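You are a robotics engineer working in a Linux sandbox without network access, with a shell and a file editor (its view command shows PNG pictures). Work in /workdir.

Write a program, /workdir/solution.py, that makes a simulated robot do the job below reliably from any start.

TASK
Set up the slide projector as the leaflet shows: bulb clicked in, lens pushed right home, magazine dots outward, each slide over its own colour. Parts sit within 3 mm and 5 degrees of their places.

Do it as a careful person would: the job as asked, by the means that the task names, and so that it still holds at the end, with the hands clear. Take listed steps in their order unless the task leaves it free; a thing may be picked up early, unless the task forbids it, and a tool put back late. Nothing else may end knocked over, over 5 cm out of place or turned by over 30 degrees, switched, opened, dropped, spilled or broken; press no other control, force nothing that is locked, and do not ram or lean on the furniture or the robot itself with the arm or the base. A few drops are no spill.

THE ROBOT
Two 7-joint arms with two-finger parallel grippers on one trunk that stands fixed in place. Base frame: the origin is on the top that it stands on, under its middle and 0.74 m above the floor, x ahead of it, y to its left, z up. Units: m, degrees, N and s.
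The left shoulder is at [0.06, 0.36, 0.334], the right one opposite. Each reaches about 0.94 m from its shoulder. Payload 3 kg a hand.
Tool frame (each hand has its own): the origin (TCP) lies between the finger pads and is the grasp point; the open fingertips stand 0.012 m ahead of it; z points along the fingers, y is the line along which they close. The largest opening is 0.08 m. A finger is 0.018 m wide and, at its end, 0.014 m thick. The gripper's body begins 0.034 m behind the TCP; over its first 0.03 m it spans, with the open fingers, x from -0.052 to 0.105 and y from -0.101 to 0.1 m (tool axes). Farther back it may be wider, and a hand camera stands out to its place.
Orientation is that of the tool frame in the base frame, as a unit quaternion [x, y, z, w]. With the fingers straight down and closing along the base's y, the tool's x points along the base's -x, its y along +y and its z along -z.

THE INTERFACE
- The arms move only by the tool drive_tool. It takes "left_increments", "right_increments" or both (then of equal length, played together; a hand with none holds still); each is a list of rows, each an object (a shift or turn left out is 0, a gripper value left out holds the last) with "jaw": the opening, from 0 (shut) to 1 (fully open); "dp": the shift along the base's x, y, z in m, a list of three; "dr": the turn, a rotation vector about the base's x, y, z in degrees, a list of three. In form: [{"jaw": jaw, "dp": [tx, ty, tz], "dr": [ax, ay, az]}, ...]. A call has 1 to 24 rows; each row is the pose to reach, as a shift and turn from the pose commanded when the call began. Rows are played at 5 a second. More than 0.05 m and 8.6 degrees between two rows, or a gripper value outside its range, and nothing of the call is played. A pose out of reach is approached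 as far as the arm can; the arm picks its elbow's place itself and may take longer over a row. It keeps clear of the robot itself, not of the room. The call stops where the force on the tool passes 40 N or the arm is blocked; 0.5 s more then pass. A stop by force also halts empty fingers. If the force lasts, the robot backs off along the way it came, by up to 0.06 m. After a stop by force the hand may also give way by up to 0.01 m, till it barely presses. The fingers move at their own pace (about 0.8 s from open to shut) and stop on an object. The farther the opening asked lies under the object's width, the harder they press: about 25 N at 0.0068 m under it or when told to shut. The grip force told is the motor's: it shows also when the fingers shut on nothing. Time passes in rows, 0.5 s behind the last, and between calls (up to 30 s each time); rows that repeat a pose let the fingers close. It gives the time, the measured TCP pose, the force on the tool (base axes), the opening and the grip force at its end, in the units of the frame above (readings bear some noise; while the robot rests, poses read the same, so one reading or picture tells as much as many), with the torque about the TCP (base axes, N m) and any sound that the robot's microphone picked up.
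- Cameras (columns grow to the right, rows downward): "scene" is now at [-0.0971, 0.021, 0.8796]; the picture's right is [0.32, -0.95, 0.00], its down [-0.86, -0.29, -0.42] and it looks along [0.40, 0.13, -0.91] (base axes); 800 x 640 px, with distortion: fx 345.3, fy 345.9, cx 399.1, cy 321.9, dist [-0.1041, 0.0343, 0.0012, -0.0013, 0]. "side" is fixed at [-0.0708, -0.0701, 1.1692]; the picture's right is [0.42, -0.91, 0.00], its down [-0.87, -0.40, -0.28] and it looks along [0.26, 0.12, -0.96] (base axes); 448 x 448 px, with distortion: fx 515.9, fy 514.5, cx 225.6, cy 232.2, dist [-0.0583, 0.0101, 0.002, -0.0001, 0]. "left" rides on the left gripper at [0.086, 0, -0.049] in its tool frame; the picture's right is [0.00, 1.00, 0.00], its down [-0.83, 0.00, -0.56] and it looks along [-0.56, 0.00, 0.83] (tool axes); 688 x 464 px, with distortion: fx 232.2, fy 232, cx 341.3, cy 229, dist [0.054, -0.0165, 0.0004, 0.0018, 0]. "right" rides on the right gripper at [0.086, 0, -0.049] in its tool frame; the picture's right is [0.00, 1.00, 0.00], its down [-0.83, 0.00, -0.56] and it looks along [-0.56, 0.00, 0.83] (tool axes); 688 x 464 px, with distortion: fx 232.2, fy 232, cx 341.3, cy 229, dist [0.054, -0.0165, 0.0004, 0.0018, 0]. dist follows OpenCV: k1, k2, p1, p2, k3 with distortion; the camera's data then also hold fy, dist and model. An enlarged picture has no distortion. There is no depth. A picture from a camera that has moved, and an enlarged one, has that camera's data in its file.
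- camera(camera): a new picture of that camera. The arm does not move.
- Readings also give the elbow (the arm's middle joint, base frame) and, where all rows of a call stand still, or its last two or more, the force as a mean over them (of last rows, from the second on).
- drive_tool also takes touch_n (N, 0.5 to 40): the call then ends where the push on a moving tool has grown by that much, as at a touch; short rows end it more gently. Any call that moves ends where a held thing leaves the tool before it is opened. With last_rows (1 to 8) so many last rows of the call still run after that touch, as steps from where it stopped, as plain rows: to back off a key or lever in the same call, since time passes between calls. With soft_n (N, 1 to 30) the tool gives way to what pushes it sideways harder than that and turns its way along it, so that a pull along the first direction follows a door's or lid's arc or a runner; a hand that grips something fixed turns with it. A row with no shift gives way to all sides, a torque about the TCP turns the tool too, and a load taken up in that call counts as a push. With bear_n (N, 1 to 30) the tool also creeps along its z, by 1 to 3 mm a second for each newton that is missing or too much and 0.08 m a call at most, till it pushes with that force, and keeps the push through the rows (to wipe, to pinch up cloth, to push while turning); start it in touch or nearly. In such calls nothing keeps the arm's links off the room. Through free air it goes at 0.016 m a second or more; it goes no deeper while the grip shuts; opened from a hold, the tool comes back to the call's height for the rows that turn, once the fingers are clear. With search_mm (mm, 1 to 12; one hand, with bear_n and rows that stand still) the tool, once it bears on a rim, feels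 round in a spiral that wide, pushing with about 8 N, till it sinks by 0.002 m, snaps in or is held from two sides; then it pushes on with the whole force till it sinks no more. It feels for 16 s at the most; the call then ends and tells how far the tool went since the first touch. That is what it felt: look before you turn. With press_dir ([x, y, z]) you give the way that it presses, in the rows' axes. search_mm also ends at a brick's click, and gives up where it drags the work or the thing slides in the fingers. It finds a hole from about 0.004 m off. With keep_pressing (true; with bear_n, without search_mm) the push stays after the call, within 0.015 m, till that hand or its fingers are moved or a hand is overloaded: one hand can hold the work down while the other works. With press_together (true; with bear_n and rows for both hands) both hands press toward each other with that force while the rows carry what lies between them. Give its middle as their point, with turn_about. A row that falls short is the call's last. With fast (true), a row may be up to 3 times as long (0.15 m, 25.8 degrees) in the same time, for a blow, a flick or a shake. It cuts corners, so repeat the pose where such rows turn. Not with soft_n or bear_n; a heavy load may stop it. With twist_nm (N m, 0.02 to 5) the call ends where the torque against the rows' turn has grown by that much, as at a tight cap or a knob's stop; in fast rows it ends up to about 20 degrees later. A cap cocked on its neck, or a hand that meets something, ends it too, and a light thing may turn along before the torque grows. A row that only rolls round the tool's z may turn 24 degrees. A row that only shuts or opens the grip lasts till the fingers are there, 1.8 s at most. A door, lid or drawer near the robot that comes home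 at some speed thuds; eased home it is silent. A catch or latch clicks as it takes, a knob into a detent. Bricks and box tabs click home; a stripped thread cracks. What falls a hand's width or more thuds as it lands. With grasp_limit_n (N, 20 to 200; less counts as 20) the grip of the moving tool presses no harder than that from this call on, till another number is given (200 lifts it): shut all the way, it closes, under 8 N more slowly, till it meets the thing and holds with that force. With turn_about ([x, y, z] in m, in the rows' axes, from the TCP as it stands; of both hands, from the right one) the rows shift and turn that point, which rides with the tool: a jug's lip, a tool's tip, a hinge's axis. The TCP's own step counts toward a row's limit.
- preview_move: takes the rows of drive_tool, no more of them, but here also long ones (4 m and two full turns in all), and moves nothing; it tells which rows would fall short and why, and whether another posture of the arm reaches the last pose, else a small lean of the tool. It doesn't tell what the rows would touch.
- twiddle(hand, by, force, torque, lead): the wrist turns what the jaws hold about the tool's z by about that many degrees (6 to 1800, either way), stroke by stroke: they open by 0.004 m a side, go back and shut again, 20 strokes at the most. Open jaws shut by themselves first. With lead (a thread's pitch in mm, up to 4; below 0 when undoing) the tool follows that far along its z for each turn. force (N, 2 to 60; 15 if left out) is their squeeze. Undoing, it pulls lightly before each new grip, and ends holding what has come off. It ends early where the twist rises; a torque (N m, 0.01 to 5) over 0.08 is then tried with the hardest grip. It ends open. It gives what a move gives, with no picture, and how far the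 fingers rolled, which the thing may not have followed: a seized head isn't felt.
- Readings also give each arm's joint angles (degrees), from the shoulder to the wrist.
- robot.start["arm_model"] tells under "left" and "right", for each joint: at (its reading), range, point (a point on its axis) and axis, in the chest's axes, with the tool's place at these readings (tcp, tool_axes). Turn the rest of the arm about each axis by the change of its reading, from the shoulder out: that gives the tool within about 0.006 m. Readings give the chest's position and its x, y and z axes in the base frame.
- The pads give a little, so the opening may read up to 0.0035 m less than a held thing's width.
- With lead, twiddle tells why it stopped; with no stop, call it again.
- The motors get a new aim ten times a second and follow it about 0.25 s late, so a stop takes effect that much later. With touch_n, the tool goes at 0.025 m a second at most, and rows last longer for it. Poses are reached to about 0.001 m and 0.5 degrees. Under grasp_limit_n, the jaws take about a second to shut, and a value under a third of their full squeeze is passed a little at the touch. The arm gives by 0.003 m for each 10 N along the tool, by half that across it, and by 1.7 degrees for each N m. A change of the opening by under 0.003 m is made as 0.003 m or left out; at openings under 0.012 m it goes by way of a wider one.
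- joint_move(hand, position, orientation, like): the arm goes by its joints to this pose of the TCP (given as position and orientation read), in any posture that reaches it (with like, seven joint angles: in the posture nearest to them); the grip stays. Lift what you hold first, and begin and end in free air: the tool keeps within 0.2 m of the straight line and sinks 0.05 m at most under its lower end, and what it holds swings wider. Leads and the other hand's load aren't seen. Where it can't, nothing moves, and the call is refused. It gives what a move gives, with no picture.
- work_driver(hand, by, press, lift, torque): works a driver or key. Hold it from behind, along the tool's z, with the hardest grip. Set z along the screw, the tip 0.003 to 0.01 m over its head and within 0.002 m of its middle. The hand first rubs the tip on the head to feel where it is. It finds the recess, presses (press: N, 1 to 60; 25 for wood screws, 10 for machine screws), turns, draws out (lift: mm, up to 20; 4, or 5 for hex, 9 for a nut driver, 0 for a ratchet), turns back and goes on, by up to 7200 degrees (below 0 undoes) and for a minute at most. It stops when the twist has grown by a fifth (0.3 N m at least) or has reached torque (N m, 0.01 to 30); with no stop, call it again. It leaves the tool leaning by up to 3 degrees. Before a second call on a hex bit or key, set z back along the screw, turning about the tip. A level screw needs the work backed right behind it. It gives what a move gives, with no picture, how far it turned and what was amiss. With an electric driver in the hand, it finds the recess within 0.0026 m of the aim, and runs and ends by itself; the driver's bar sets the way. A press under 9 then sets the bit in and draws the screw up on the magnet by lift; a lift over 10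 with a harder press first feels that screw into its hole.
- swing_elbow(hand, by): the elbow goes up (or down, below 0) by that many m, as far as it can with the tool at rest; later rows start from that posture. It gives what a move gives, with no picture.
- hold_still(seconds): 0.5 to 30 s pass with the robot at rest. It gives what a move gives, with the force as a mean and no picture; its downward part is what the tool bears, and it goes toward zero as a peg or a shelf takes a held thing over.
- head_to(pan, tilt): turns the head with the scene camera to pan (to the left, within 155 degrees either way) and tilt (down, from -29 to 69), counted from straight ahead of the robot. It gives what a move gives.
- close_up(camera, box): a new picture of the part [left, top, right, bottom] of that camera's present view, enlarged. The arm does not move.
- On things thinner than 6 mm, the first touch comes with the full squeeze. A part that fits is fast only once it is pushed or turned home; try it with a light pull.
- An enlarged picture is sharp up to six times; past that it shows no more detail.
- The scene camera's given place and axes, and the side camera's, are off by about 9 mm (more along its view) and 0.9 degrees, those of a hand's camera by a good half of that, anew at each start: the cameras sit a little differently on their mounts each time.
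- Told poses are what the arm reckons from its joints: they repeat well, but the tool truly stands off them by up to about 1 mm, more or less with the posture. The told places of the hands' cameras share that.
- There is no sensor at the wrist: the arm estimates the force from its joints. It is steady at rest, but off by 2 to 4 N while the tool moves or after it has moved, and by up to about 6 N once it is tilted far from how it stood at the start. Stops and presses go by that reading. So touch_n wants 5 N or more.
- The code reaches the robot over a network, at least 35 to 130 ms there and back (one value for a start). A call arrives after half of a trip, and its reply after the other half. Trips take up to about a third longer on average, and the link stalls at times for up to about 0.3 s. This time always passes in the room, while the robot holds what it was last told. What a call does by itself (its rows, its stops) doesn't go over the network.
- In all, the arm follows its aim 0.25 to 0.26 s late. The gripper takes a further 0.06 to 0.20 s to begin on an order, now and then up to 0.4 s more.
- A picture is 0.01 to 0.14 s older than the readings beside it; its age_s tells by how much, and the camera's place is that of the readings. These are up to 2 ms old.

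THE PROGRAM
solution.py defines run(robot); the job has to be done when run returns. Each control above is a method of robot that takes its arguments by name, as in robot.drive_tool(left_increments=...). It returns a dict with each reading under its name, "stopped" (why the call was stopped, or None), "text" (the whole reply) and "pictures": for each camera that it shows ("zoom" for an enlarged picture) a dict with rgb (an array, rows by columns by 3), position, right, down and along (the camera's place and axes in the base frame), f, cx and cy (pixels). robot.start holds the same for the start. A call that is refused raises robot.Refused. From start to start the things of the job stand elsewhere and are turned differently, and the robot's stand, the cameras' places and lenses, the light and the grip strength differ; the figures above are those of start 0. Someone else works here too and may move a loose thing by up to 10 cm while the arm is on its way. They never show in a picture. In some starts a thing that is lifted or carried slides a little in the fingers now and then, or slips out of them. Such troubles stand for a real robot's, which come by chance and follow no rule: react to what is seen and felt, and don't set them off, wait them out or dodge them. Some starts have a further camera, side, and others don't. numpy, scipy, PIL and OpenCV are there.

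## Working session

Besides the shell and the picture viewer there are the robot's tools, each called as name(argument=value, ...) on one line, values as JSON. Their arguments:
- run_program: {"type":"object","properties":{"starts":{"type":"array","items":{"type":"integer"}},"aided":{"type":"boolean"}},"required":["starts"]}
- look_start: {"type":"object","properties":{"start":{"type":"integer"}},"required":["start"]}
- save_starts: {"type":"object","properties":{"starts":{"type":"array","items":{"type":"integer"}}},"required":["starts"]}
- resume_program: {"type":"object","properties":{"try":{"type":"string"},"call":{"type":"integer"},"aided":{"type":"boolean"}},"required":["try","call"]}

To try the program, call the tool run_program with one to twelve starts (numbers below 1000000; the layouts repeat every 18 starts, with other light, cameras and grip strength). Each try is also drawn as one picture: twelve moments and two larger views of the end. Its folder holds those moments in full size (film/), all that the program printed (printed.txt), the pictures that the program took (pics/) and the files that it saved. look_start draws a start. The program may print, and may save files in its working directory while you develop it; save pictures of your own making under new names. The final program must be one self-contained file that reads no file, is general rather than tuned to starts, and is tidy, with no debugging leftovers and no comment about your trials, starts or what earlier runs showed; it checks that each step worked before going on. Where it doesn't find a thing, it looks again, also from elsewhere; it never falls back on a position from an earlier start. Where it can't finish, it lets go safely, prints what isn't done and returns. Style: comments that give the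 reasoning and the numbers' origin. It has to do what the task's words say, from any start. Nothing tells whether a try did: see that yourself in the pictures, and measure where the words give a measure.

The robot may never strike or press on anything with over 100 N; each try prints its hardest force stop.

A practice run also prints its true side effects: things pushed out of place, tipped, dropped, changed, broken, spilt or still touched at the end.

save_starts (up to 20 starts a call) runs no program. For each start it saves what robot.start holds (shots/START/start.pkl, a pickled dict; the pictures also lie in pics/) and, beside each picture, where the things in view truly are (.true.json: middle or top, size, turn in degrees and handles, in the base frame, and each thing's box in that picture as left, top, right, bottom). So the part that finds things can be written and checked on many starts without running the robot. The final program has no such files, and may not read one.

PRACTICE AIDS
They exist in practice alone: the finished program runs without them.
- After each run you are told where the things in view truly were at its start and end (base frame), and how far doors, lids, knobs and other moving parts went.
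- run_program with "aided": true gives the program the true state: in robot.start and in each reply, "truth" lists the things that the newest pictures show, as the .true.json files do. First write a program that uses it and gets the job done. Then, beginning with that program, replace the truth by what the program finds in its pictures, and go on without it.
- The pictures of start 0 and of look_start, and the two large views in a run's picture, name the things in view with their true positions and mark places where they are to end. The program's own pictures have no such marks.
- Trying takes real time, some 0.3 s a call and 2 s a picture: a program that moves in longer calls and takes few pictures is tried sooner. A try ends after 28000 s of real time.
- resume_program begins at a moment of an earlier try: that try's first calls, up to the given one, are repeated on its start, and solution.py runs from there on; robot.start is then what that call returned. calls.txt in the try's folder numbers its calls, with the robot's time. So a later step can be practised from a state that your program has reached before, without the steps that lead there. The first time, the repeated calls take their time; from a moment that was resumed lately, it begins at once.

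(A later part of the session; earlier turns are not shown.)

```bash
cd /workdir; cat src/search.py src/rig.py src/kit.py
```

```text
# ---------------------------------------------------------------- finding things by their colours
WOOD = np.float32([140, 98, 66])  # each picture is balanced so that the table shows this colour
# Brightness, warmth and greenness of each colour in such pictures, and how widely each of them scatters.
PAINTS = {"wood": (4.65, 0.69, 0.02, 0.35, 0.13, 0.05), "pine": (4.95, 0.64, 0.045, 0.18, 0.1, 0.05),
          "hole": (4.1, 0.65, 0.03, 0.35, 0.25, 0.08), "enamel": (4.9, 0.03, 0.04, 0.35, 0.12, 0.06),
          "black": (4.1, 0.17, 0, 0.3, 0.2, 0.06), "steel": (5.15, 0.2, 0.01, 0.55, 0.18, 0.06),
          "glass": (4.67, 0.25, 0.015, 0.45, 0.22, 0.06), "brass": (4.45, 1.08, 0.22, 0.6, 0.35, 0.12),
          "grey": (4.95, 0.26, 0.03, 0.4, 0.13, 0.06), "jade": (4.55, 0.03, 0.37, 0.4, 0.17, 0.13),
          "red": (4.35, 1.2, -0.42, 0.5, 0.35, 0.18), "white": (5.3, 0.23, 0.01, 0.35, 0.15, 0.06),
          "blue": (4.5, -0.6, -0.15, 0.5, 0.4, 0.15), "yellow": (4.8, 1.3, 0.36, 0.5, 0.4, 0.16),
          "green": (4.4, 0.22, 0.5, 0.5, 0.2, 0.18)}
RIVALS = {"green": "jade", "jade": "green", "white": "grey", "grey": "white"}  # these are easily mistaken
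BALL = unit([v for v in itertools.product((-1, 0, 1), repeat=3) if any(v)])  # points all round a unit ball


class Colours:
    """A picture read by its colours. What the robot and the known things cover is blotted out."""

    def __init__(self, shot):
        self.shot, self.maps = shot, {}
        pixels = shot.rgb[::4, ::4].reshape(-1, 3).astype(np.float32)
        r, g, b = np.log(pixels + 5).T
        wood = (r - b > 0.45) & (r - b < 1.2) & (abs(g - (r + b) / 2) < 0.12)
        gain = WOOD / np.median(pixels[wood], 0) if wood.mean() > 0.03 else 1.15
        r, g, b = np.moveaxis(np.log(cv2.GaussianBlur(shot.rgb.astype(np.float32), (0, 0), 0.7) * gain + 12), -1, 0)
        self.channels = np.dstack([(r + g + b) / 3, r - b, g - (r + b) / 2])
        self.covered = np.zeros(shot.rgb.shape[:2], np.uint8)
        self.cover(shot.boxes + FRAME_BOXES)
        for *centre, radius in shot.balls:
            self.blot(centre + 1.15 * radius * BALL)

    def blot(self, points):
        if (apply(inv(self.shot.pose), points)[:, 2] > 0.01).any():
            pixels = np.clip(self.shot.project(points), -2e4, 2e4).astype(np.int32)
            cv2.fillConvexPoly(self.covered, cv2.convexHull(pixels), 1)

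    def cover(self, boxes, margin=0.001):
        for T, half in boxes:
            self.blot(apply(T, SIGNS * (half + margin)))

    def likeness(self, colour):
        """A map of how well the pixels match a colour, 0 to 1."""
        if colour not in self.maps:
            like = self.nearness(colour)
            self.maps[colour] = like * np.minimum(like / self.nearness(RIVALS[colour]), 1) if colour in RIVALS else like
        return self.maps[colour]

    def nearness(self, colour):
        middle, scatter = np.float32(PAINTS[colour]).reshape(2, 3)
        return 1 / (1 + np.square(np.square((self.channels - middle) / scatter) @ np.ones(3, np.float32)) / 3)

    def table(self):
        """Two opposite corners of the table, a little inside its edges, from the wide stretches of wood in the picture."""
        wood = cv2.morphologyEx((cv2.blur(self.likeness("wood"), (9, 9)) > 0.4).astype(np.uint8), cv2.MORPH_OPEN, np.ones((35, 35)))
        _, labels, sizes, _ = cv2.connectedComponentsWithStats(wood)
        wood &= (sizes[:, 4] > 0.05 * wood.sum())[labels]
        points = np.vstack([self.shot.on_level(np.argwhere(wood)[::50, ::-1], 0), *FOOT.values()])[:, :2]
        return np.maximum(points.min(0) + 0.025, [-0.03, -0.8]), np.minimum(points.max(0) - 0.025, [0.9, 0.8])

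    def plain(self):
        """Where the picture shows wood with no more contrast than its grain has."""
        contrast = cv2.morphologyEx(self.channels[..., 0], cv2.MORPH_GRADIENT, np.ones((7, 7)))
        return (self.likeness("wood") > 0.3) & (contrast < 0.3) & (self.covered == 0)

    def shown(self, colour, points):
        """For each row of points, how well they show a colour. Where they are covered, that counts a little."""
        column, row = np.moveaxis(np.clip(self.shot.project(points), 0, self.shot.size - 1).round().astype(int), -1, 0)
        likeness = self.likeness(colour.split()[-1])[row, column]
        if colour.startswith("not "):
            return np.where(self.covered[row, column], np.maximum(1 - likeness, 0.7), 1 - likeness).mean(-1)
        return np.where(self.covered[row, column], 0.2 + 0.2 * likeness, likeness).mean(-1)

    def match(self, shape, stance, places):
        """How well a shape shows its colours, if it rests in this stance at these places (x, y, yaw)."""
        match = np.ones(len(places))
        for colour, spots in shape.spots.items():
            alive = match > 0.14
            x0, y0, yaw = places[alive].T[..., None]
            x, y, z = apply(stance, spots).T
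            c, s = np.cos(yaw), np.sin(yaw)
            match[alive] *= self.shown(colour, np.stack([x0 + c * x - s * y, y0 + s * x + c * y, z + 0 * c], -1))
        return match

    def candidates(self, shape, stance, area, most=5):
        """The poses in this stance, between these two corners of an area, that match best: (match, pose)."""
        colour, key = shape.key[0], apply(stance, shape.key[1])
        size = np.linalg.norm(np.vstack(list(shape.spots.values())), axis=1).max()
        step, yaws = size / 10, np.radians(np.arange(0, 360, 10))
        seeds = self.shot.on_level(np.argwhere((self.likeness(colour) > 0.4) > self.covered)[:, ::-1], key[2])[:, :2]
        seeds = seeds[((seeds > area[0]) & (seeds < area[1])).all(1)]
        cells, index, counts = np.unique(np.round(seeds / step) @ [1, 1e4], return_inverse=True, return_counts=True)
        if not len(cells):
            return []
        seeds = np.column_stack([np.bincount(index, seeds[:, i]) / counts for i in (0, 1)])
        yaws, seeds = np.tile(yaws, len(seeds)), np.repeat(seeds, len(yaws), 0)
        c, s = np.cos(yaws), np.sin(yaws)
        places = np.column_stack([seeds[:, 0] - c * key[0] + s * key[1], seeds[:, 1] - s * key[0] - c * key[1], yaws])
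        match = np.concatenate([self.match(shape, stance, some) for some in np.array_split(places, len(places) // 5000 + 1)])
        rng, found = np.random.default_rng(0), []
        while len(found) < most and match.max() > 0.14:
            best = places[np.argmax(match)]
            match[np.linalg.norm(places[:, :2] - best[:2], axis=1) < size / 2] = 0
            for narrow in (1, 0.6, 0.3):
                tries = best + np.vstack([O, rng.normal(size=(150, 3))]) * [step, step, 0.1] * narrow
                matches = self.match(shape, stance, tries)
                best = tries[np.argsort(-matches)[:8]].mean(0)
            found.append((matches.max(), shift(*best[:2]) @ turn("z", np.degrees(best[2])) @ stance))
        return found


# ---------------------------------------------------------------- the robot's controls
class Setback(Exception):
    """A step didn't work; the job looks at things anew and goes on from what it finds."""


class Rig:
    """Moves and pictures in terms of poses."""

    def __init__(self, robot):
        self.robot, self.read = robot, dict(robot.start)
        self.lens = robot.start["pictures"]
        self.mount = {hand: inv(self.tool(hand)) @ told_pose(self.lens[hand]) for hand in OTHER}
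        self.head, self.mount["scene"] = told_pose(self.lens["scene"]), np.eye(4)
        self.rested, self.head_aligned = True, False

    def do(self, control, **arguments):
        try:
            reply = getattr(self.robot, control)(**arguments)
        except self.robot.Refused as refusal:
            raise Setback(f"{control} was refused: {refusal}")
        self.read.update(reply)
        self.rested = control == "hold_still" or (control == "close_up" and self.rested)
        return reply

    def tool(self, hand):
        rotation = Rotation.from_quat(self.read[hand + "_orientation"]).as_matrix()
        return pose(self.read[hand + "_position"], rotation)

    def angles(self, hand):
        return np.array(self.read[hand + "_joint angles"], float)

    def width(self, hand):
        return self.read[hand + "_width"]

    def rest(self):
        """Let the arms settle, so that readings and pictures belong together."""
        if not self.rested:
            self.do("hold_still", seconds=0.6)

    def jaws(self, hand, width):
        self.do("drive_tool", **{hand + "_increments": [{"jaw": float(np.clip(width / 0.08, 0, 1))}] * 2})

    @staticmethod
    def rows(start, poses):
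        return [{"dp": (T[:3, 3] - start[:3, 3]).tolist(),
                 "dr": Rotation.from_matrix(T[:3, :3] @ start[:3, :3].T).as_rotvec(degrees=True).tolist()} for T in poses]

    def can_reach(self, hand, poses):
        """Whether the arm's own control would take the tool through these poses."""
        reply = self.robot.preview_move(**{hand + "_increments": self.rows(self.tool(hand), poses)})
        return not reply.get(hand + " hand would fall short")

    def glide(self, hand, goals, step=0.02, **options):
        """Move the tool straight through these poses, `step` m a row. Gives why it didn't get there, or None."""
        way = [self.tool(hand)]
        for goal in goals:
            start = way[-1]
            distance, angle = apart(start, goal)
            n = max(1, int(np.ceil(max(distance / step, angle / 4))))
            way += [between(start, goal, (i + 1) / n) for i in range(n)]
        for first in range(0, len(way) - 1, 24):
            reply = self.do("drive_tool", **{hand + "_increments": self.rows(way[first], way[first + 1:first + 25])}, **options)
            trouble = reply["stopped"] or next((reply[key] for key in reply if "out of reach" in key), None)
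            if trouble:
                return trouble
        return None

    def swing(self, hand, goal):
        """Go to a posture by the joints, in steps short enough to leave the arm no other way."""
        start = self.angles(hand)
        n = max(1, int(np.ceil(np.abs(goal - start).max() / 60)))
        for i in range(n):
            line = start + (goal - start) * np.linspace(i, i + 1, 13)[1:, None] / n
            poses = link_frames(hand, line)[:, 7]
            try:
                trouble = self.do("joint_move", hand=hand, position=poses[-1, :3, 3].tolist(), like=line[-1].tolist(),
                                  orientation=Rotation.from_matrix(poses[-1, :3, :3]).as_quat().tolist())["stopped"]
            except Setback:
                # Close to the robot itself, rows still go where a move by the joints is refused.
                trouble = self.glide(hand, poses)
            if trouble:
                raise Setback(f"the {hand} arm didn't get there: {trouble}")

    def zoom(self, camera, T, points):
        """An enlarged picture of these points by a camera that stands at T."""
        lens = self.lens[camera]
        local = apply(inv(T), points)
        local[:, 2] = np.maximum(local[:, 2], 0.3 * np.linalg.norm(local, axis=1))
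        size = np.array(np.shape(lens["rgb"])[1::-1])
        pixels = np.clip(local[:, :2] / local[:, 2:] * lens["f"] + [lens["cx"], lens["cy"]], 0, size)
        # Past six times there is no more detail.
        half = size / 2 * np.clip((np.ptp(pixels, axis=0) / size).max() * 1.06, 1 / 6, 1)
        middle = np.clip((pixels.min(0) + pixels.max(0)) / 2, half, size - half)
        limits = np.round([*(middle - half), *(middle + half)]).astype(int).tolist()
        return self.do("close_up", camera=camera, box=limits)["pictures"]["zoom"]

    def camera_pose(self, camera):
        """A hand camera's place follows from the tool's reading, which is truer than its told place."""
        return self.tool(camera) @ self.mount[camera] if camera in OTHER else self.head @ self.mount[camera]

    def framed(self, camera, picture):
        """The picture with its camera's place, and with the parts of the robot that may be in the way."""
        shot = Shot(picture, self.camera_pose(camera))
        for hand in OTHER:
            boxes = hand_boxes(self.width(hand))[len(HAND_BOXES) if hand == camera else 0:]
            shot.boxes += [(T, half + 0.001) for T, half in placed(self.tool(hand), boxes)]
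            balls = np.column_stack([arm_balls(link_frames(hand, self.angles(hand)))[0], BALLS[:, 3]])
            shot.balls = np.vstack([shot.balls, balls[BALL_LINK < (4 if hand == camera else 7)]])
        shot.balls = np.vstack([shot.balls, FRAME_BALLS[FRAME_BALLS[:, 2] < 0.7]])
        return shot

    def shot(self, camera, points):
        """An enlarged picture of these points."""
        self.rest()
        return self.framed(camera, self.zoom(camera, self.camera_pose(camera), points))

    def align(self, camera, shape, pictures, T, passes):
        """Find how a camera really sits, from where it shows a part of the robot whose pose is T.

        Each pass has a spread, a reach and a blur. The error is largest along the view, so the fit starts anew
        from farther and nearer until it finds over half of the edges; a false fit finds a third at most.
        """
        told = inv(T) @ self.camera_pose(camera)
        shots = [Shot(picture, told) for picture in pictures]
        rng = np.random.default_rng(0)
        for attempt in range(30):
            seems = told @ pose(rng.normal(size=3) * passes[0][0][:3] * (attempt > 0)) @ inv(told)
            for spread, reach, blur in passes:
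                seems, found, _ = fit(shape, seems, shots, spread, reach, axes=seems @ told, blur=blur)
            if found > 0.55:
                self.mount[camera] = self.mount[camera] @ inv(told) @ inv(seems) @ told
                return True
        return False

    def calibrate(self, hand):
        """Align a hand's camera by the open fingers. It is off by some 5 mm and half a degree."""
        self.rest()
        tool, w = self.tool(hand), self.width(hand) * 500
        pictures = [self.zoom(hand, self.camera_pose(hand), apply(tool, corners([box(-10, 10, side * (w - 6), side * (w + 30), -24, 18)])))
                    for side in (1, -1)]
        return self.align(hand, fingers_shape(w / 500), pictures, tool,
                          [([0.004, 0.004, 0.008, 0.4, 0.4, 0.4], 0.009, 0.00025), ([0.002] * 3 + [0.3] * 3, 0.0008, 0.0001)])

    def overview(self):
        """The table from the head, at about a pixel for a millimetre, pieced together from four enlarged pictures."""
        self.rest()
        f, size = 900, np.array([1600, 1000])
        whole = np.zeros((size[1], size[0], 3), np.uint8)
        for side in itertools.product((-1, 1), repeat=2):
            rays = np.array([[0, 0, 1], [*(size * side / 2 / f), 1]]) - np.append(side, 0) * [[0.02], [0]]
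            picture = self.zoom("scene", np.eye(4), rays)
            k = f / picture["f"]
            warp = np.array([[k, 0, size[0] / 2 - k * picture["cx"]], [0, k, size[1] / 2 - k * picture["cy"]]])
            cv2.warpAffine(np.asarray(picture["rgb"]), warp, tuple(size), whole, borderMode=cv2.BORDER_TRANSPARENT)
        self.head = told_pose(picture)
        picture = {"rgb": whole, "f": f, "cx": size[0] / 2, "cy": size[1] / 2}
        if not self.head_aligned:
            # The head's camera is off by some 9 mm and 0.9 degrees; the arms' feet put that right.
            self.head_aligned = self.align("scene", feet_shape(), [picture], np.eye(4), [
                ([0.008, 0.008, 0.009] + [0.55] * 3, 0.025, 0.0007), ([0.003] * 3 + [0.3] * 3, 0.006, 0.0007)])
        return self.framed("scene", picture)


# ---------------------------------------------------------------- how each part is held and where it goes
Grip = namedtuple("Grip", "T width cost")  # the tool in the part's frame, and the part's width there
PAD = 0.003  # the pads' middle lies this far ahead of the TCP, and 9 mm behind the fingertips
SAME = np.eye(4)
HALF_TURN = turn("z", 180)
ROUND_ABOUT = [turn("z", angle) for angle in range(0, 360, 12)]
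COLOURS = ("red", "white", "blue", "yellow", "green")  # as the leaflet has them, from the projector's back
STEEP = (0, 10, -10, 20, -20, 29, -29, 40, -40, 52, -52)  # the camera meets the table at 30, the rear block at 53


def mm(x=0.0, y=0.0, z=0.0):
    return shift(x / 1000, y / 1000, z / 1000)


def grips(at, closing, approach, width, leans=(0,), cost=0.0, pad=(0, 0)):
    """Grips on this point of a part, either way round, leaning about the closing line.

    The point lies in the pads' middle, or else so many mm off it along the tool's x and z.
    """
    return [Grip(pose(np.array(at) / 1000, np.column_stack([np.cross(y, approach), y, approach]))
                 @ turn("y", lean) @ mm(-pad[0], 0, -pad[1]) @ shift(z=-PAD), width / 1000, cost + (lean / 40) ** 2)
            for y in (closing, -closing) for lean in leans]


class Part:
    """A thing on the table, with the stances in which it may rest there, the usual one first.

    `rolls` lists the turns that leave a round part as it was. `grips` serve to put a part in, `spare` ones only
    to get it out of a tight place. `seat` is its place in the frame of its `home`, and `entry` gives the offsets
    (mm) by which it gets there, from far to near. `landings` are the poses, relative to the seat, in which it
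    may be let go, each with a cost, and `play` is how far (m) the fingers open for that.
    """

    def __init__(self, name, shape, boxes, stances=(SAME,), grips=(), spare=(), rolls=(SAME,),
                 home=None, seat=None, entry=(), landings=None, play=0.008):
        self.name, self.shape, self.boxes, self.stances, self.rolls = name, shape, boxes, stances, rolls
        self.grips, self.spare = ([grip for grip in some if self.clears(grip)] for some in (grips, spare))
        self.home, self.seat, self.entry, self.play = home, seat, entry, play
        self.landings = landings or [(0.0, roll) for roll in rolls]
        self.holder = None  # the hand that holds it, or its home once it is put in
        self.T = None  # its pose, relative to the holder if it has one
        self.width = None  # between the fingers that hold it
        self.last = None  # where it was last known to be
        self.decoys = []  # places where it seemed to be, but wasn't

    def clears(self, grip):
        boxes, halves = stacked(HAND_BOXES)
        return box_gap((grip.T @ boxes)[None], halves, *stacked(self.boxes))[0] > 0.003


class Plate(Part):
    """A slide or glass. It goes in the way round that it stands in its rack, unless that is hard."""

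    def __init__(self, name, colour, size, rounding, glass, by_faces, by_edges, **seating):
        thickness, side = size
        top, leans = side / 2 - 6, (0, 15, -15, 30, -30)  # the fingers' shanks then stay above its neighbours
        holds = grips((0, 0, top), X, -Z, thickness, leans, by_faces) + grips((0, 0, top - 4), Y, -Z, side, leans, by_edges)
        holds += grips((0, 0, -top), X, Z, thickness, (0,), by_faces + 2)
        spare = []
        for way in (1, -1):
            for slant in np.radians((-12, 0, 12, 24, 36, 48, 60, 72)):
                holds += grips((0, way * top, top), X, -np.cos(slant) * Z - np.sin(slant) * way * Y, thickness, (0,), by_faces + 2)
            # If it lies flat, the fingertips take its edges just clear of the table.
            for closing in (Y, Z):
                spare += grips((way * (10 - thickness / 2), 0, 0), closing, -way * X, side, (0,), 6)
        # In its rack it stands 4 mm above the table.
        stances = [mm(z=side / 2 + 4), mm(z=thickness / 2) @ turn("y", 90)]
        super().__init__(name, plate_shape(colour, thickness, side, rounding, glass),
                         [box(-thickness / 2, thickness / 2, -side / 2, side / 2, -side / 2, side / 2)], stances, holds, spare,
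                         landings=[(0.0, SAME), (6.0, HALF_TURN)], play=0.005, **seating)


def make_kit():
    """All the things by name, the easiest to tell first, and the parts in the leaflet's order."""
    projector = Part("projector", projector_shape(), PROJECTOR_BOXES)
    bulb = Part("bulb", bulb_shape(), [box(-14, 14, -14, 14, -17.6, 28.5), box(-8, 8, -8, 8, -28.5, -17.6)],
                stances=[mm(z=14) @ turn("y", -90), mm(z=36.6)], rolls=ROUND_ABOUT,
                grips=grips((0, 0, 14), Y, -Z, 28) + grips((2, 0, 5), Y, -X, 28, (0, 12, -12, 25, -25, 45, -45), 1)
                + grips((4, 0, 12), Y, -X, 28, (52, -52), 2),
                spare=[grip for z, width in ((16, 28), (-5, 28), (-17, 25)) for grip in grips((3, 0, z), Y, -X, width, STEEP, 3)]
                + [grip for x in (0, 5, -5) for grip in grips(O, Z, -X, 57, (0,), 3, (x, 5))],
                home=projector, seat=mm(SOCKET_X, AXIS_Y, 87.3), entry=[(0, 0, 45), (0, 0, 16)])
    condenser, heat_filter = (
        Plate(name, colour, (thickness, 52), 0.8, 20, 2, 0, home=projector, seat=mm(x, AXIS_Y, AXIS_Z), entry=[(0, 0, 68), (0, 0, 31)])
        for name, colour, thickness, x in (("condenser", "grey", 10, CONDENSER_X), ("heat filter", "jade", 5, FILTER_X)))
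    cover = Part("cover", cover_shape(), [box(-62, 62, -40, 40, 0, 78), box(-25, 25, -7, 7, 78, 96)],
                 grips=grips((0, 0, 89), Y, -Z, 14) + grips((0, 0, 92), Y, -Z, 14, (15, -15, 30, -30), 0.5)
                 + grips((0, 0, 89), X, -Z, 50, (0,), 1.5), spare=grips((0, 0, 92), X, -Z, 50, (15, -15, 30, -30), 3),
                 home=projector, seat=mm(-55, AXIS_Y, 50), entry=[(0, 0, 90), (0, 0, 74)], landings=[(0.0, SAME), (0.0, HALF_TURN)])
    lens = Part("lens", lens_shape(), [box(-18, 18, -18, 18, -36, 4), box(-23, 23, -23, 23, 4, 36)],
                stances=[mm(z=23) @ turn("y", -90)], rolls=ROUND_ABOUT,
                grips=grips((2, 0, 21), Y, -X, 46, (0, 15, -15, 30, -30, 45, -45)),
                spare=grips((2, 0, -15), Y, -X, 36, STEEP, 3) + grips((2, 0, 0), Z, -X, 72, (0,), 4),
                home=projector, seat=mm(74, AXIS_Y, AXIS_Z) @ turn("y", 90), entry=[(48, 0, 45), (48, 0, 0), (44, 0, 0)])
    # The cover stands in the way of the hand's body, so the magazine lands on its outer edge, leaning outward.
    magazine = Part("magazine", magazine_shape(), [box(-59, 59, -29, 29, 0, 28)],
                    grips=grips((33, 0, 24), Y, -Z, 58, (0, 10, -10)) + grips((-25, 0, 22), Y, -Z, 58, (0, 25, -25), 3),
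                    spare=[grip for x in (0, 30, -30) for grip in grips((x, 0, 20), Y, -Z, 58, (0, 20, -20, 40, -40), 3)],
                    home=projector, seat=mm(0, TRAY_Y, 50), entry=[(0, 0, 60), (0, 0, 15)], play=0.009,
                    landings=[(lean / 8, mm(0, -28.6) @ turn("x", lean) @ mm(0, 29)) for lean in (7, 9, 11)])
    red, white, blue, yellow, green = slides = [
        Plate(colour + " slide", colour, (3, 50), 1, 0, 0, 6, home=magazine, seat=mm(PITCH * (k - 2), 0, 29), entry=[(0, 0, 70), (0, 0, 29)])
        for k, colour in enumerate(COLOURS)]
    slope = np.degrees(np.arctan2(265, 148.5))
    leaflet = Part("leaflet", leaflet_shape(), placed(mm(0, -96.5) @ turn("x", slope), [box(-210, 210, 0, 304, -25, 3)])
                   + [box(-210, 210, -40, 100, 0, 95), box(-210, 210, 10, 100, 0, 190), box(-210, 210, 45, 100, 0, 268)])
    block = Part("lamp block", block_shape(), [box(-30, 30, -30, 30, 0, 19)])
    things = [leaflet, projector, cover, magazine, lens, red, blue, yellow, green, heat_filter, white, condenser, bulb, block]
    return {part.name: part for part in things}, [bulb, condenser, heat_filter, cover, lens, magazine, *slides]
```

```bash
cd /workdir; cat src/plan.py src/scout.py
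```

```text
# ---------------------------------------------------------------- choosing hands, grips and postures
Visit = namedtuple("Visit", "cost poses angles choice")  # the tool's way, the posture to begin in, what was chosen
NOWHERE = Visit(np.inf, None, None, None)
PARK = np.array([20, -35, -62, 135, -25, 65, -40.0])  # out to the side, where the arm hides little of the table
HOVER = 0.075  # from this far back, the hand's camera has a part in the middle of its picture
HANDOVER_COST, RELAY_COST = 6.0, 11.0  # for a change of grip: from hand to hand, or by way of the table


def sampled(poses, step=0.012):
    return [poses[0]] + [between(a, b, s) for a, b in zip(poses, poses[1:])
                         for s in np.linspace(0, 1, int(apart(a, b)[0] / step) + 2)[1:]]


class Planner:
    """Knows where the things are, and finds ways for the hands among them."""

    def __init__(self, rig):
        self.rig = rig
        self.kit, self.steps = make_kit()
        self.unseen = []  # boxes that stand for things not yet found
        self.racks = {}  # for each slide or glass, the stretch of rack that it was found in
        self.bare = np.zeros((0, 2))  # points of the table with nothing near them
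        self.failures = []  # (hand, tool pose) where something didn't work

    def frame(self, part):
        if part.holder is None:
            return SAME
        return self.rig.tool(part.holder) if part.holder in OTHER else self.where(part.holder)

    def where(self, part):
        return self.frame(part) @ part.T

    def note(self, part, T, holder):
        """The part is now at T, with this holder."""
        part.holder = holder
        part.T = squared(inv(self.frame(part)) @ T)

    def known(self):
        """The things whose place is known."""
        def located(part):
            return part.T is not None and (not isinstance(part.holder, Part) or located(part.holder))
        return [part for part in self.kit.values() if located(part)]

    def load(self, hand):
        return [part for part in self.steps if part.holder == hand]

    def hull(self, hand):
        """The hand's boxes with those of its load."""
        return hand_boxes(self.rig.width(hand)) + [b for part in self.load(hand) for b in placed(part.T, part.boxes)]

    def boxes(self, without=()):
        standing = [part for part in self.known() if part.holder not in OTHER and part not in without]
        return self.unseen + list(self.racks.values()) + [b for part in standing for b in placed(self.where(part), part.boxes)]

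    def space(self, hand, without=(), other_angles=PARK):
        return Space(hand, self.boxes(without), other_angles, self.hull(OTHER[hand]))

    def best_visit(self, space, ways, hull, limit=np.inf):
        """The cheapest of these ways (cost, tool poses, choice) that the hand has room for."""
        if not ways:
            return NOWHERE
        clear = []
        gaps, lows = space.tool_gap(np.array([poses[-1] for _, poses, _ in ways]), hull)
        for (cost, poses, choice), gap, low in zip(ways, gaps, lows):
            if gap > 0.001 and low > 0.0005 and cost < limit:
                gap = space.tool_gap(np.array(sampled(poses)), hull)[0].min()
                for hand, T in self.failures:
                    distance, angle = apart(T, poses[-1])
                    cost += 4 * (hand == space.hand and distance < 0.015) * max(1 - angle / 40, 0)
                clear.append((cost + narrowness(gap, 0.001, 0.012), poses, choice))
        cost, index, angles = space.best_posture([way[:2] for way in clear], hull, self.rig.angles(space.hand), limit)
        return NOWHERE if index is None else Visit(cost, clear[index][1], angles, clear[index][2])

    def pick_visit(self, space, part, T, grip, limit=np.inf):
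        """How a hand takes the part if it lies at T; the choice is (the tool in the part's frame, the opening)."""
        ways = [(0.0, [tool @ shift(z=-HOVER), tool], roll @ grip.T)
                for roll in part.rolls for tool in [T @ roll @ grip.T] if tool[2, 2] < -0.3]
        best = NOWHERE
        for play, cost in ((0.016, 0.0), (0.007, 1.5)) if ways else ():
            opening = min(grip.width + play, 0.08)
            visit = self.best_visit(space, ways, hand_boxes(opening), min(limit, best.cost) - cost)
            if visit.poses:
                best = visit._replace(cost=visit.cost + cost, choice=(visit.choice, opening))
        return best

    def entry_poses(self, part, landing, held):
        """The tool's way into the seat, for a part held at this pose."""
        last = part.seat @ landing @ inv(held)
        return [self.where(part.home) @ mm(*offset) @ last for offset in [*part.entry, O]]

    def seat_visit(self, hand, part, held, width, limit=np.inf):
        """How this hand puts the part in; the choice is the landing."""
        ways = [(cost, self.entry_poses(part, landing, held), landing) for cost, landing in part.landings]
        return self.best_visit(self.space(hand, [part]), ways, hand_boxes(width + part.play), limit)

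    @staticmethod
    def second_grips(part, held, width, grip):
        """Where a second hand has room for this grip beside the first: (cost, the tool in the part's frame)."""
        tools = np.array([held @ roll @ grip.T for roll in part.rolls])
        tools = tools[tools[:, 2, 2] < 0.45]  # the wrists need room too, so the hands come from well apart
        if not len(tools):
            return []
        boxes, halves = stacked(hand_boxes(min(grip.width + 0.012, 0.08)))
        first = stacked(hand_boxes(width + 0.008))
        gaps = np.min([box_gap(tools[:, None] @ shift(z=-back) @ boxes, halves, *first) for back in (0, 0.02, 0.05)], 0)
        return [(narrowness(gap, 0.003, 0.012) + 2 * max(T[2, 2], 0), inv(held) @ T) for gap, T in zip(gaps, tools) if gap > 0.003]

    def onward(self, hand, part, grip, changes, known, limit=np.inf):
        """What it costs to get the part from this grip into its seat, with so many changes of grip at most."""
        key = hand, id(grip)
        if key not in known:
            fit_for_it = isinstance(part, Plate) or any(grip is other for other in part.grips)
            known[key] = self.seat_visit(hand, part, inv(grip.T), grip.width).cost if fit_for_it else np.inf
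        best = known[key]
        if changes and not isinstance(part, Plate):
            return min(best, RELAY_COST)
        for second in part.grips if changes else ():
            cost = HANDOVER_COST + second.cost
            if cost < min(best, limit):
                if (id(grip), id(second)) not in known:
                    room = self.second_grips(part, inv(grip.T), grip.width, second)
                    known[id(grip), id(second)] = min([c for c, _ in room], default=np.inf)
                cost += known[id(grip), id(second)]
            if cost < min(best, limit):
                best = min(best, cost + self.onward(OTHER[hand], part, second, changes - 1, known, min(best, limit) - cost))
        return best

    def odd_grips(self, space, part):
        """Spare grips on a round part, moved at random to where there is more room.

        They may be askew by 10 degrees, since the closing fingers turn the part straight.
        """
        T, rng, found = self.where(part), np.random.default_rng(len(self.failures)), []
        for grip in part.spare if len(part.rolls) > 1 else ():
            hull = hand_boxes(min(grip.width + 0.007, 0.08))
            holds = np.array([roll @ grip.T for roll in part.rolls])
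            gaps = np.minimum(*space.tool_gap(T @ holds, hull))
            for hold in holds[np.argsort(-gaps)[:2]] if gaps.max() > -0.008 else ():
                errors = rng.uniform(-1, 1, (60, 6)) * [0.002, 0, 0.002, *np.radians([6, 6, 10])]
                tries = hold @ np.array([twist(error) for error in errors])
                gaps = np.minimum(*space.tool_gap(T @ tries, hull))
                found.append((gaps.max(), Grip(tries[np.argmax(gaps)], grip.width, grip.cost + 1)))
        return [grip for gap, grip in sorted(found, key=lambda entry: -entry[0])[:24] if gap > 0.001]

    def plan_pick(self, part, without=(), aside=False):
        """The cheapest way to take a part, to put it in or just aside: (cost, hand, grip, visit)."""
        best, known, picks = (np.inf, None, None, None), {}, {}
        spaces = {hand: self.space(hand, [part, *without]) for hand in OTHER}
        rounds = [(0, part.grips), (0, part.spare), (1, part.grips), (1, part.spare), (2, part.grips), (2, part.spare), (1, None)]
        for changes, some in rounds:
            if some is None:
                some = self.odd_grips(spaces["left"], part) if best[0] > RELAY_COST + 7 else []
            for grip, hand in itertools.product(sorted(some, key=lambda grip: grip.cost), OTHER):
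                # No seat costs less than one, and that much is always to come.
                rest = 1 + changes * HANDOVER_COST if isinstance(part, Plate) else (
                    RELAY_COST if changes else 1 if some is part.grips else np.inf)
                room = best[0] - grip.cost - (0 if aside else rest)
                if not room > 0.5:
                    continue
                if (hand, id(grip)) not in picks:
                    picks[hand, id(grip)] = self.pick_visit(spaces[hand], part, self.where(part), grip, room)
                visit = picks[hand, id(grip)]
                cost = grip.cost + visit.cost
                if visit.cost < room:
                    cost += 0 if aside else self.onward(hand, part, grip, changes, known, best[0] - cost)
                    if cost < best[0]:
                        best = (cost, hand, grip, visit)
        return best

    def plan_rest(self, part):
        """Where the hand puts its load down so that it can be taken anew; the choice is the part's pose there."""
        hand, held = part.holder, self.where(part)
        # It is put down in the stance nearest to how it is held.
        upright = max((stance @ roll for stance in part.stances for roll in part.rolls), key=lambda T: T[2, :3] @ held[2, :3])
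        takers = sorted(((grip.cost + self.seat_visit(taker, part, inv(grip.T), grip.width).cost, taker, grip)
                         for taker in OTHER for grip in part.grips), key=lambda entry: entry[0])
        spaces = {taker: self.space(taker, [part]) for taker in OTHER}
        rng, best, count = np.random.default_rng(len(self.failures)), NOWHERE, 0
        boxes, halves = stacked(part.boxes)
        for place in rng.permutation(self.bare)[:300]:
            T = shift(*place) @ turn("z", rng.uniform(0, 360)) @ upright
            if box_gap((T @ boxes)[None], halves, *spaces[hand].room)[0] < 0.04:
                continue
            tool = T @ inv(part.T)
            visit = self.best_visit(spaces[hand], [(0.0, [shift(z=0.06) @ tool, tool], T)],
                                    hand_boxes(min(part.width + 0.01, 0.08)), min(best.cost, 8))
            if visit.poses:
                rest, count = 30, count + 1  # any place is better than none
                for cost, taker, grip in takers:
                    limit = min(rest, best.cost - visit.cost) - cost
                    rest = min(rest, cost + self.pick_visit(spaces[taker], part, T, grip, limit).cost) if limit > 0.5 else rest
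                best = min(best, visit._replace(cost=visit.cost + rest), key=lambda visit: visit.cost)
                if best.cost < takers[0][0] + 2 + count / 5:
                    break
        return best

    def plan_handover(self, part):
        """Where the two hands meet: (cost, the taker's grip, the giver's visit, the taker's visit)."""
        giver, taker = part.holder, OTHER[part.holder]
        options, known = [], {}
        for changes in range(2):
            for grip in part.grips if not options else ():
                room = self.second_grips(part, part.T, part.width, grip)
                rest = grip.cost + self.onward(taker, part, grip, changes, known) if room else np.inf
                options += [(cost + rest, grip, T) for cost, T in room if rest < np.inf]
        best = (np.inf, None, None, None)
        for cost, grip, T in sorted(options, key=lambda option: option[0])[:30]:
            if cost + 3 > best[0]:
                break
            # The hands come from their own sides, and mostly from above, to a place in front of the robot.
            second = part.T @ T
            across = unit(Z - second[:3, 2])
            ahead = unit(np.cross(across, Z + second[:3, 2] + 0.01 * X))
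            meeting = inv(pose(part.T[:3, 3], np.column_stack([ahead, across, np.cross(ahead, across)])))
            ways = []
            for place, heading, pitch in itertools.product(((0.33, 0, 0.24), (0.4, 0, 0.33)), (0, 35, -35), (20, -15, -50)):
                tool = pose(place) @ turn("z", heading) @ turn("y", pitch) @ turn("x" if giver == "left" else "y", 180) @ meeting
                ways.append((strain(postures(taker, tool @ second, 10)).min(initial=np.inf), [tool], None))
            give = self.best_visit(self.space(giver), ways, self.hull(giver), best[0] - cost)
            if give.poses:
                tool, opening = give.poses[0] @ second, min(grip.width + 0.012, 0.08)
                take = self.best_visit(self.space(taker, (), give.angles), [(0.0, [tool @ shift(z=-HOVER), tool], (T, opening))],
                                       hand_boxes(opening))
                if cost + give.cost + take.cost / 2 < best[0]:
                    best = (cost + give.cost + take.cost / 2, grip, give, take)
        return best


# ---------------------------------------------------------------- getting about, and keeping track of the things
FOUND = 0.42  # of a part's edges in a close picture; true fits find a half or more, false ones a third or less
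CELL = 0.02
GRID = np.stack(np.meshgrid(np.arange(-0.1, 0.9, CELL), np.arange(-0.8, 0.81, CELL), 0.0, indexing="ij"), -1)[:, :, 0]
SIDES = np.array([Z] + [apply(turn("z", heading) @ turn("y", tilt), Z) for tilt in (25, 45, 62) for heading in range(0, 360, 36)])
# How far off a pose found by colours may be, and how far to seek edges: big things are placed less well by
# them, and the lens may lie on its cradle or half off it.
ROUGH = {"leaflet": ([0.015, 0.015, 0.001, 0.1, 0.1, 4], 0.02), "projector": ([0.006, 0.006, 0.001, 0.2, 0.2, 3], 0.014),
         "lens": ([0.004, 0.004, 0.004, 5, 5, 6], 0.008)}
COLUMNS = [part for foot in FOOT.values() for part in placed(pose(foot), [box(-60, 60, -60, 60, 0, 400)])]


def moved_solids(T, solids):
    return [np.column_stack([n, planes[:, 3] - n @ T[:3, 3]]) for planes in solids for n in [planes[:, :3] @ T[:3, :3].T]]


class Scout(Planner):
    def __init__(self, rig):
        super().__init__(rig)
        self.area = self.table = None  # two corners of the table, and which points of the grid lie on it
        self.doubt = np.ones(GRID.shape[:2])  # how little each point has been seen

    def travel(self, hand, goal):
        rig = self.rig
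        way = self.space(hand, (), rig.angles(OTHER[hand])).route(rig.angles(hand), goal, self.hull(hand))
        if way is None:
            raise Setback(f"the {hand} arm finds no way")
        for corner in way:
            rig.swing(hand, corner)

    def park(self, hand):
        if np.abs(self.rig.angles(hand) - PARK).max() > 15:
            self.travel(hand, PARK)

    def park_both(self):
        """One arm may have to make way for the other."""
        try:
            self.park("left")
        except Setback:
            self.park("right")
            self.park("left")
        self.park("right")

    def visit(self, hand, visit, opening=None):
        """Go to where a visit begins. It counts as a failure until it has been seen through."""
        rig = self.rig
        self.failures.append((hand, visit.poses[-1]))
        if opening and opening < rig.width(hand):
            rig.jaws(hand, opening)
        self.travel(hand, visit.angles)
        if opening and opening > rig.width(hand) + 0.002:
            rig.jaws(hand, opening)
        if len(visit.poses) > 1 and not rig.can_reach(hand, visit.poses[1:]):
            raise Setback(f"the {hand} arm would come too near the robot")

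    def screens(self, here, part=None, within=0.3):
        """The solids of the other things about this point, which may hide a part there."""
        return [solid for other in self.known() if other is not part for T in [self.where(other)]
                if np.linalg.norm(T[:3, 3] - here) < within for solid in moved_solids(T, other.shape.solids)]

    def measure(self, shot, part, spread, reach, axes=None, blur=0.00025):
        """Fit a part to a picture: its pose, the share of its edges found, and the share in view."""
        T = self.where(part)
        return fit(part.shape, T, [shot], spread, reach, self.screens(T[:3, 3], part), axes, blur)

    def picture(self, hand, part, margin=0.0):
        self.rig.rest()
        return self.rig.shot(hand, corners([(T, half + margin) for T, half in placed(self.where(part), part.boxes)]))

    def view(self, points, facing, distance):
        """Bring an empty hand to where its camera has a free view of these points, which face this way."""
        target = points.mean(0)
        screens = self.screens(target, within=0.5) + box_solids(COLUMNS)
        cameras = []
        for side in SIDES[SIDES @ facing > 0.25]:
            eye, right = target + distance * side, unit(np.cross(side, [0.01, 1, 0]))
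            cost = 15 * hidden(points, eye, screens).mean() + 3 * (1 - side @ facing)
            camera = pose(eye, np.column_stack([right, np.cross(right, side), -side]))
            cameras += [(cost, camera @ turn("z", roll)) for roll in range(0, 360, 45)]
        cameras = sorted(cameras, key=lambda entry: entry[0])[:140]
        hull = [(T, half + 0.015) for T, half in hand_boxes(0.08)]
        best = NOWHERE
        for hand in OTHER:
            if not self.load(hand):
                ways = [(cost, [camera @ inv(self.rig.mount[hand])], hand) for cost, camera in cameras]
                best = min(best, self.best_visit(self.space(hand), ways, hull, best.cost), key=lambda visit: visit.cost)
        if best.poses is None:
            raise Setback("no hand gets a view")
        self.park(OTHER[best.choice])
        self.visit(best.choice, best, 0.08)
        self.failures.pop()
        return best.choice

    def recognise(self, part, colours, stance, area):
        """Whether a missing thing shows in this stance; it gets the pose in which it shows best."""
        spread, reach = ROUGH.get(part.name, ([0.004, 0.004, 0.001, 0.5, 0.5, 6], 0.006))
        least_share = 0.4 if any(other.holder is part for other in self.steps) else 0.75
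        best, best_score = None, 0.0
        for match, start in colours.candidates(part.shape, stance, area):
            if match < 0.35 or match ** 4 < best_score or any(np.linalg.norm(start[:3, 3] - place) < 0.015 for place in part.decoys):
                continue
            part.T = start
            T, found, share = self.measure(colours.shot, part, spread, reach, blur=0.0006)
            if found > 0.33 and share > least_share and match ** 4 * found > best_score:
                best, best_score = T, match ** 4 * found
        part.T = best
        if best is not None:
            self.settle(part)
        return best is not None

    def blot_out(self, colours):
        for part in self.known():
            colours.cover(placed(self.where(part), part.boxes), 0.008 if part.name == "leaflet" else 0.002)

    def search(self, shot):
        """Look in a picture for the things that are missing."""
        colours = Colours(shot)
        if self.table is None:
            self.area = colours.table()
            self.table = ((GRID[..., :2] > self.area[0]) & (GRID[..., :2] < self.area[1])).all(-1)
        self.blot_out(colours)
        for usual, part in itertools.product((True, False), self.kit.values()):
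            for stance in part.stances[:1] if usual else part.stances[1:]:
                if part.T is None and self.recognise(part, colours, stance, self.area):
                    self.blot_out(colours)
        # A point counts as seen if all about it is seen too, or is taken up by something known.
        points = (GRID + [0, 0, 0.014]).reshape(-1, 3)
        frames, halves = stacked(self.boxes() + FRAME_BOXES + COLUMNS)
        taken = ball_box_gap(points[:, None], np.zeros(1), frames[None], halves) < 0.012
        clear = shot.sees(points, self.screens(O, within=2)) & (np.linalg.norm(points - shot.eye, axis=1) < shot.f / 600)
        seen = ndimage.binary_erosion((clear | taken).reshape(self.table.shape) | ~self.table, np.ones((3, 3)))
        self.doubt *= np.where(seen, 0.1, 1) * ~taken.reshape(self.table.shape)
        return colours

    def settle(self, part):
        """Of the poses that look alike, keep that nearest to how the thing stood before."""
        if isinstance(part, Plate) and part.T[2, 2] > 0.9:
            self.racks[part] = placed(shift(z=-part.T[2, 3]) @ part.T, [box(-23, 23, -30, 30, 0, 20)])[0]
        if isinstance(part, Plate) or part.name == "magazine":
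            before = turn("z", -90) if part.last is None else part.last
            part.T = min((part.T, part.T @ HALF_TURN), key=lambda T: apart(T, before)[1])

    def lose(self, part, decoy=False):
        part.last = self.where(part)
        part.holder = part.T = None
        part.decoys += [part.last[:3, 3]] * decoy

    def survey(self):
        """Find all that stands on the table anew: from the head, and then with the hands where it can't see."""
        self.park_both()
        shot = self.rig.overview()
        before = {part: part.T for part in self.known() if part.holder is None}
        covered = {part for part, T in before.items() if Marks(part.shape, T, shot, 0.001, self.screens(T[:3, 3], part)).share < 0.8
                   and part.name != "projector"}
        for part in before:
            self.lose(part)
        self.doubt[:] = 1
        self.unseen = []
        colours = self.search(shot)
        for part, T in before.items():
            # What a hand has measured is truer than what the head sees.
            if part in covered if part.T is None else np.linalg.norm(part.T[:3, 3] - T[:3, 3]) < 0.008 and apart(part.T, T)[1] < 4:
                part.T = T
        plain = shot.sample(cv2.erode(colours.plain().astype(np.uint8), np.ones((21, 21))), shot.project(GRID)) > 0
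        roomy = ndimage.distance_transform_edt(plain & self.table) * CELL >= 0.06
        self.bare = GRID[roomy & ndimage.binary_erosion(self.table, iterations=5)][:, :2]
        for count in range(14):
            missing = [part for part in self.kit.values() if part.T is None and (count < 3 or part.name != "lamp block")]
            if not missing:
                return
            self.look_out(missing[0])
        raise Setback(f"the {missing[0].name} isn't to be seen")

    def look_out(self, part):
        """Take a hand's camera to where this thing most likely is: where least was seen, and near where it was."""
        weight = self.doubt * self.table * (GRID[..., 0] > 0)
        if part.last is not None:
            weight = weight * (0.02 + np.exp(-(np.linalg.norm(GRID - part.last[:3, 3] * [1, 1, 0], axis=-1) / 0.13) ** 2))
        centre = GRID[np.unravel_index(np.argmax(ndimage.gaussian_filter(weight, 3)), weight.shape)]
        near = np.linalg.norm(GRID - centre, axis=-1) < 0.11
        points = GRID[near & (weight > 0.3 * weight[near].max())] + [0, 0, 0.014]
        self.doubt[near] *= 0.5
        # Keep above whatever hasn't been found.
        tallest = max(corners(other.boxes)[:, 2].max() + 0.03 for other in self.kit.values() if other.T is None)
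        self.unseen = [box(0, 900, -800, 800, 0, tallest * 1000)]
        try:
            hand = self.view(points, Z, 0.22 + tallest)
            shot = self.rig.shot(hand, points.mean(0) + SIGNS * [0.13, 0.13, 0])
        except Setback:
            return
        finally:
            self.unseen = []
        self.search(shot)
```

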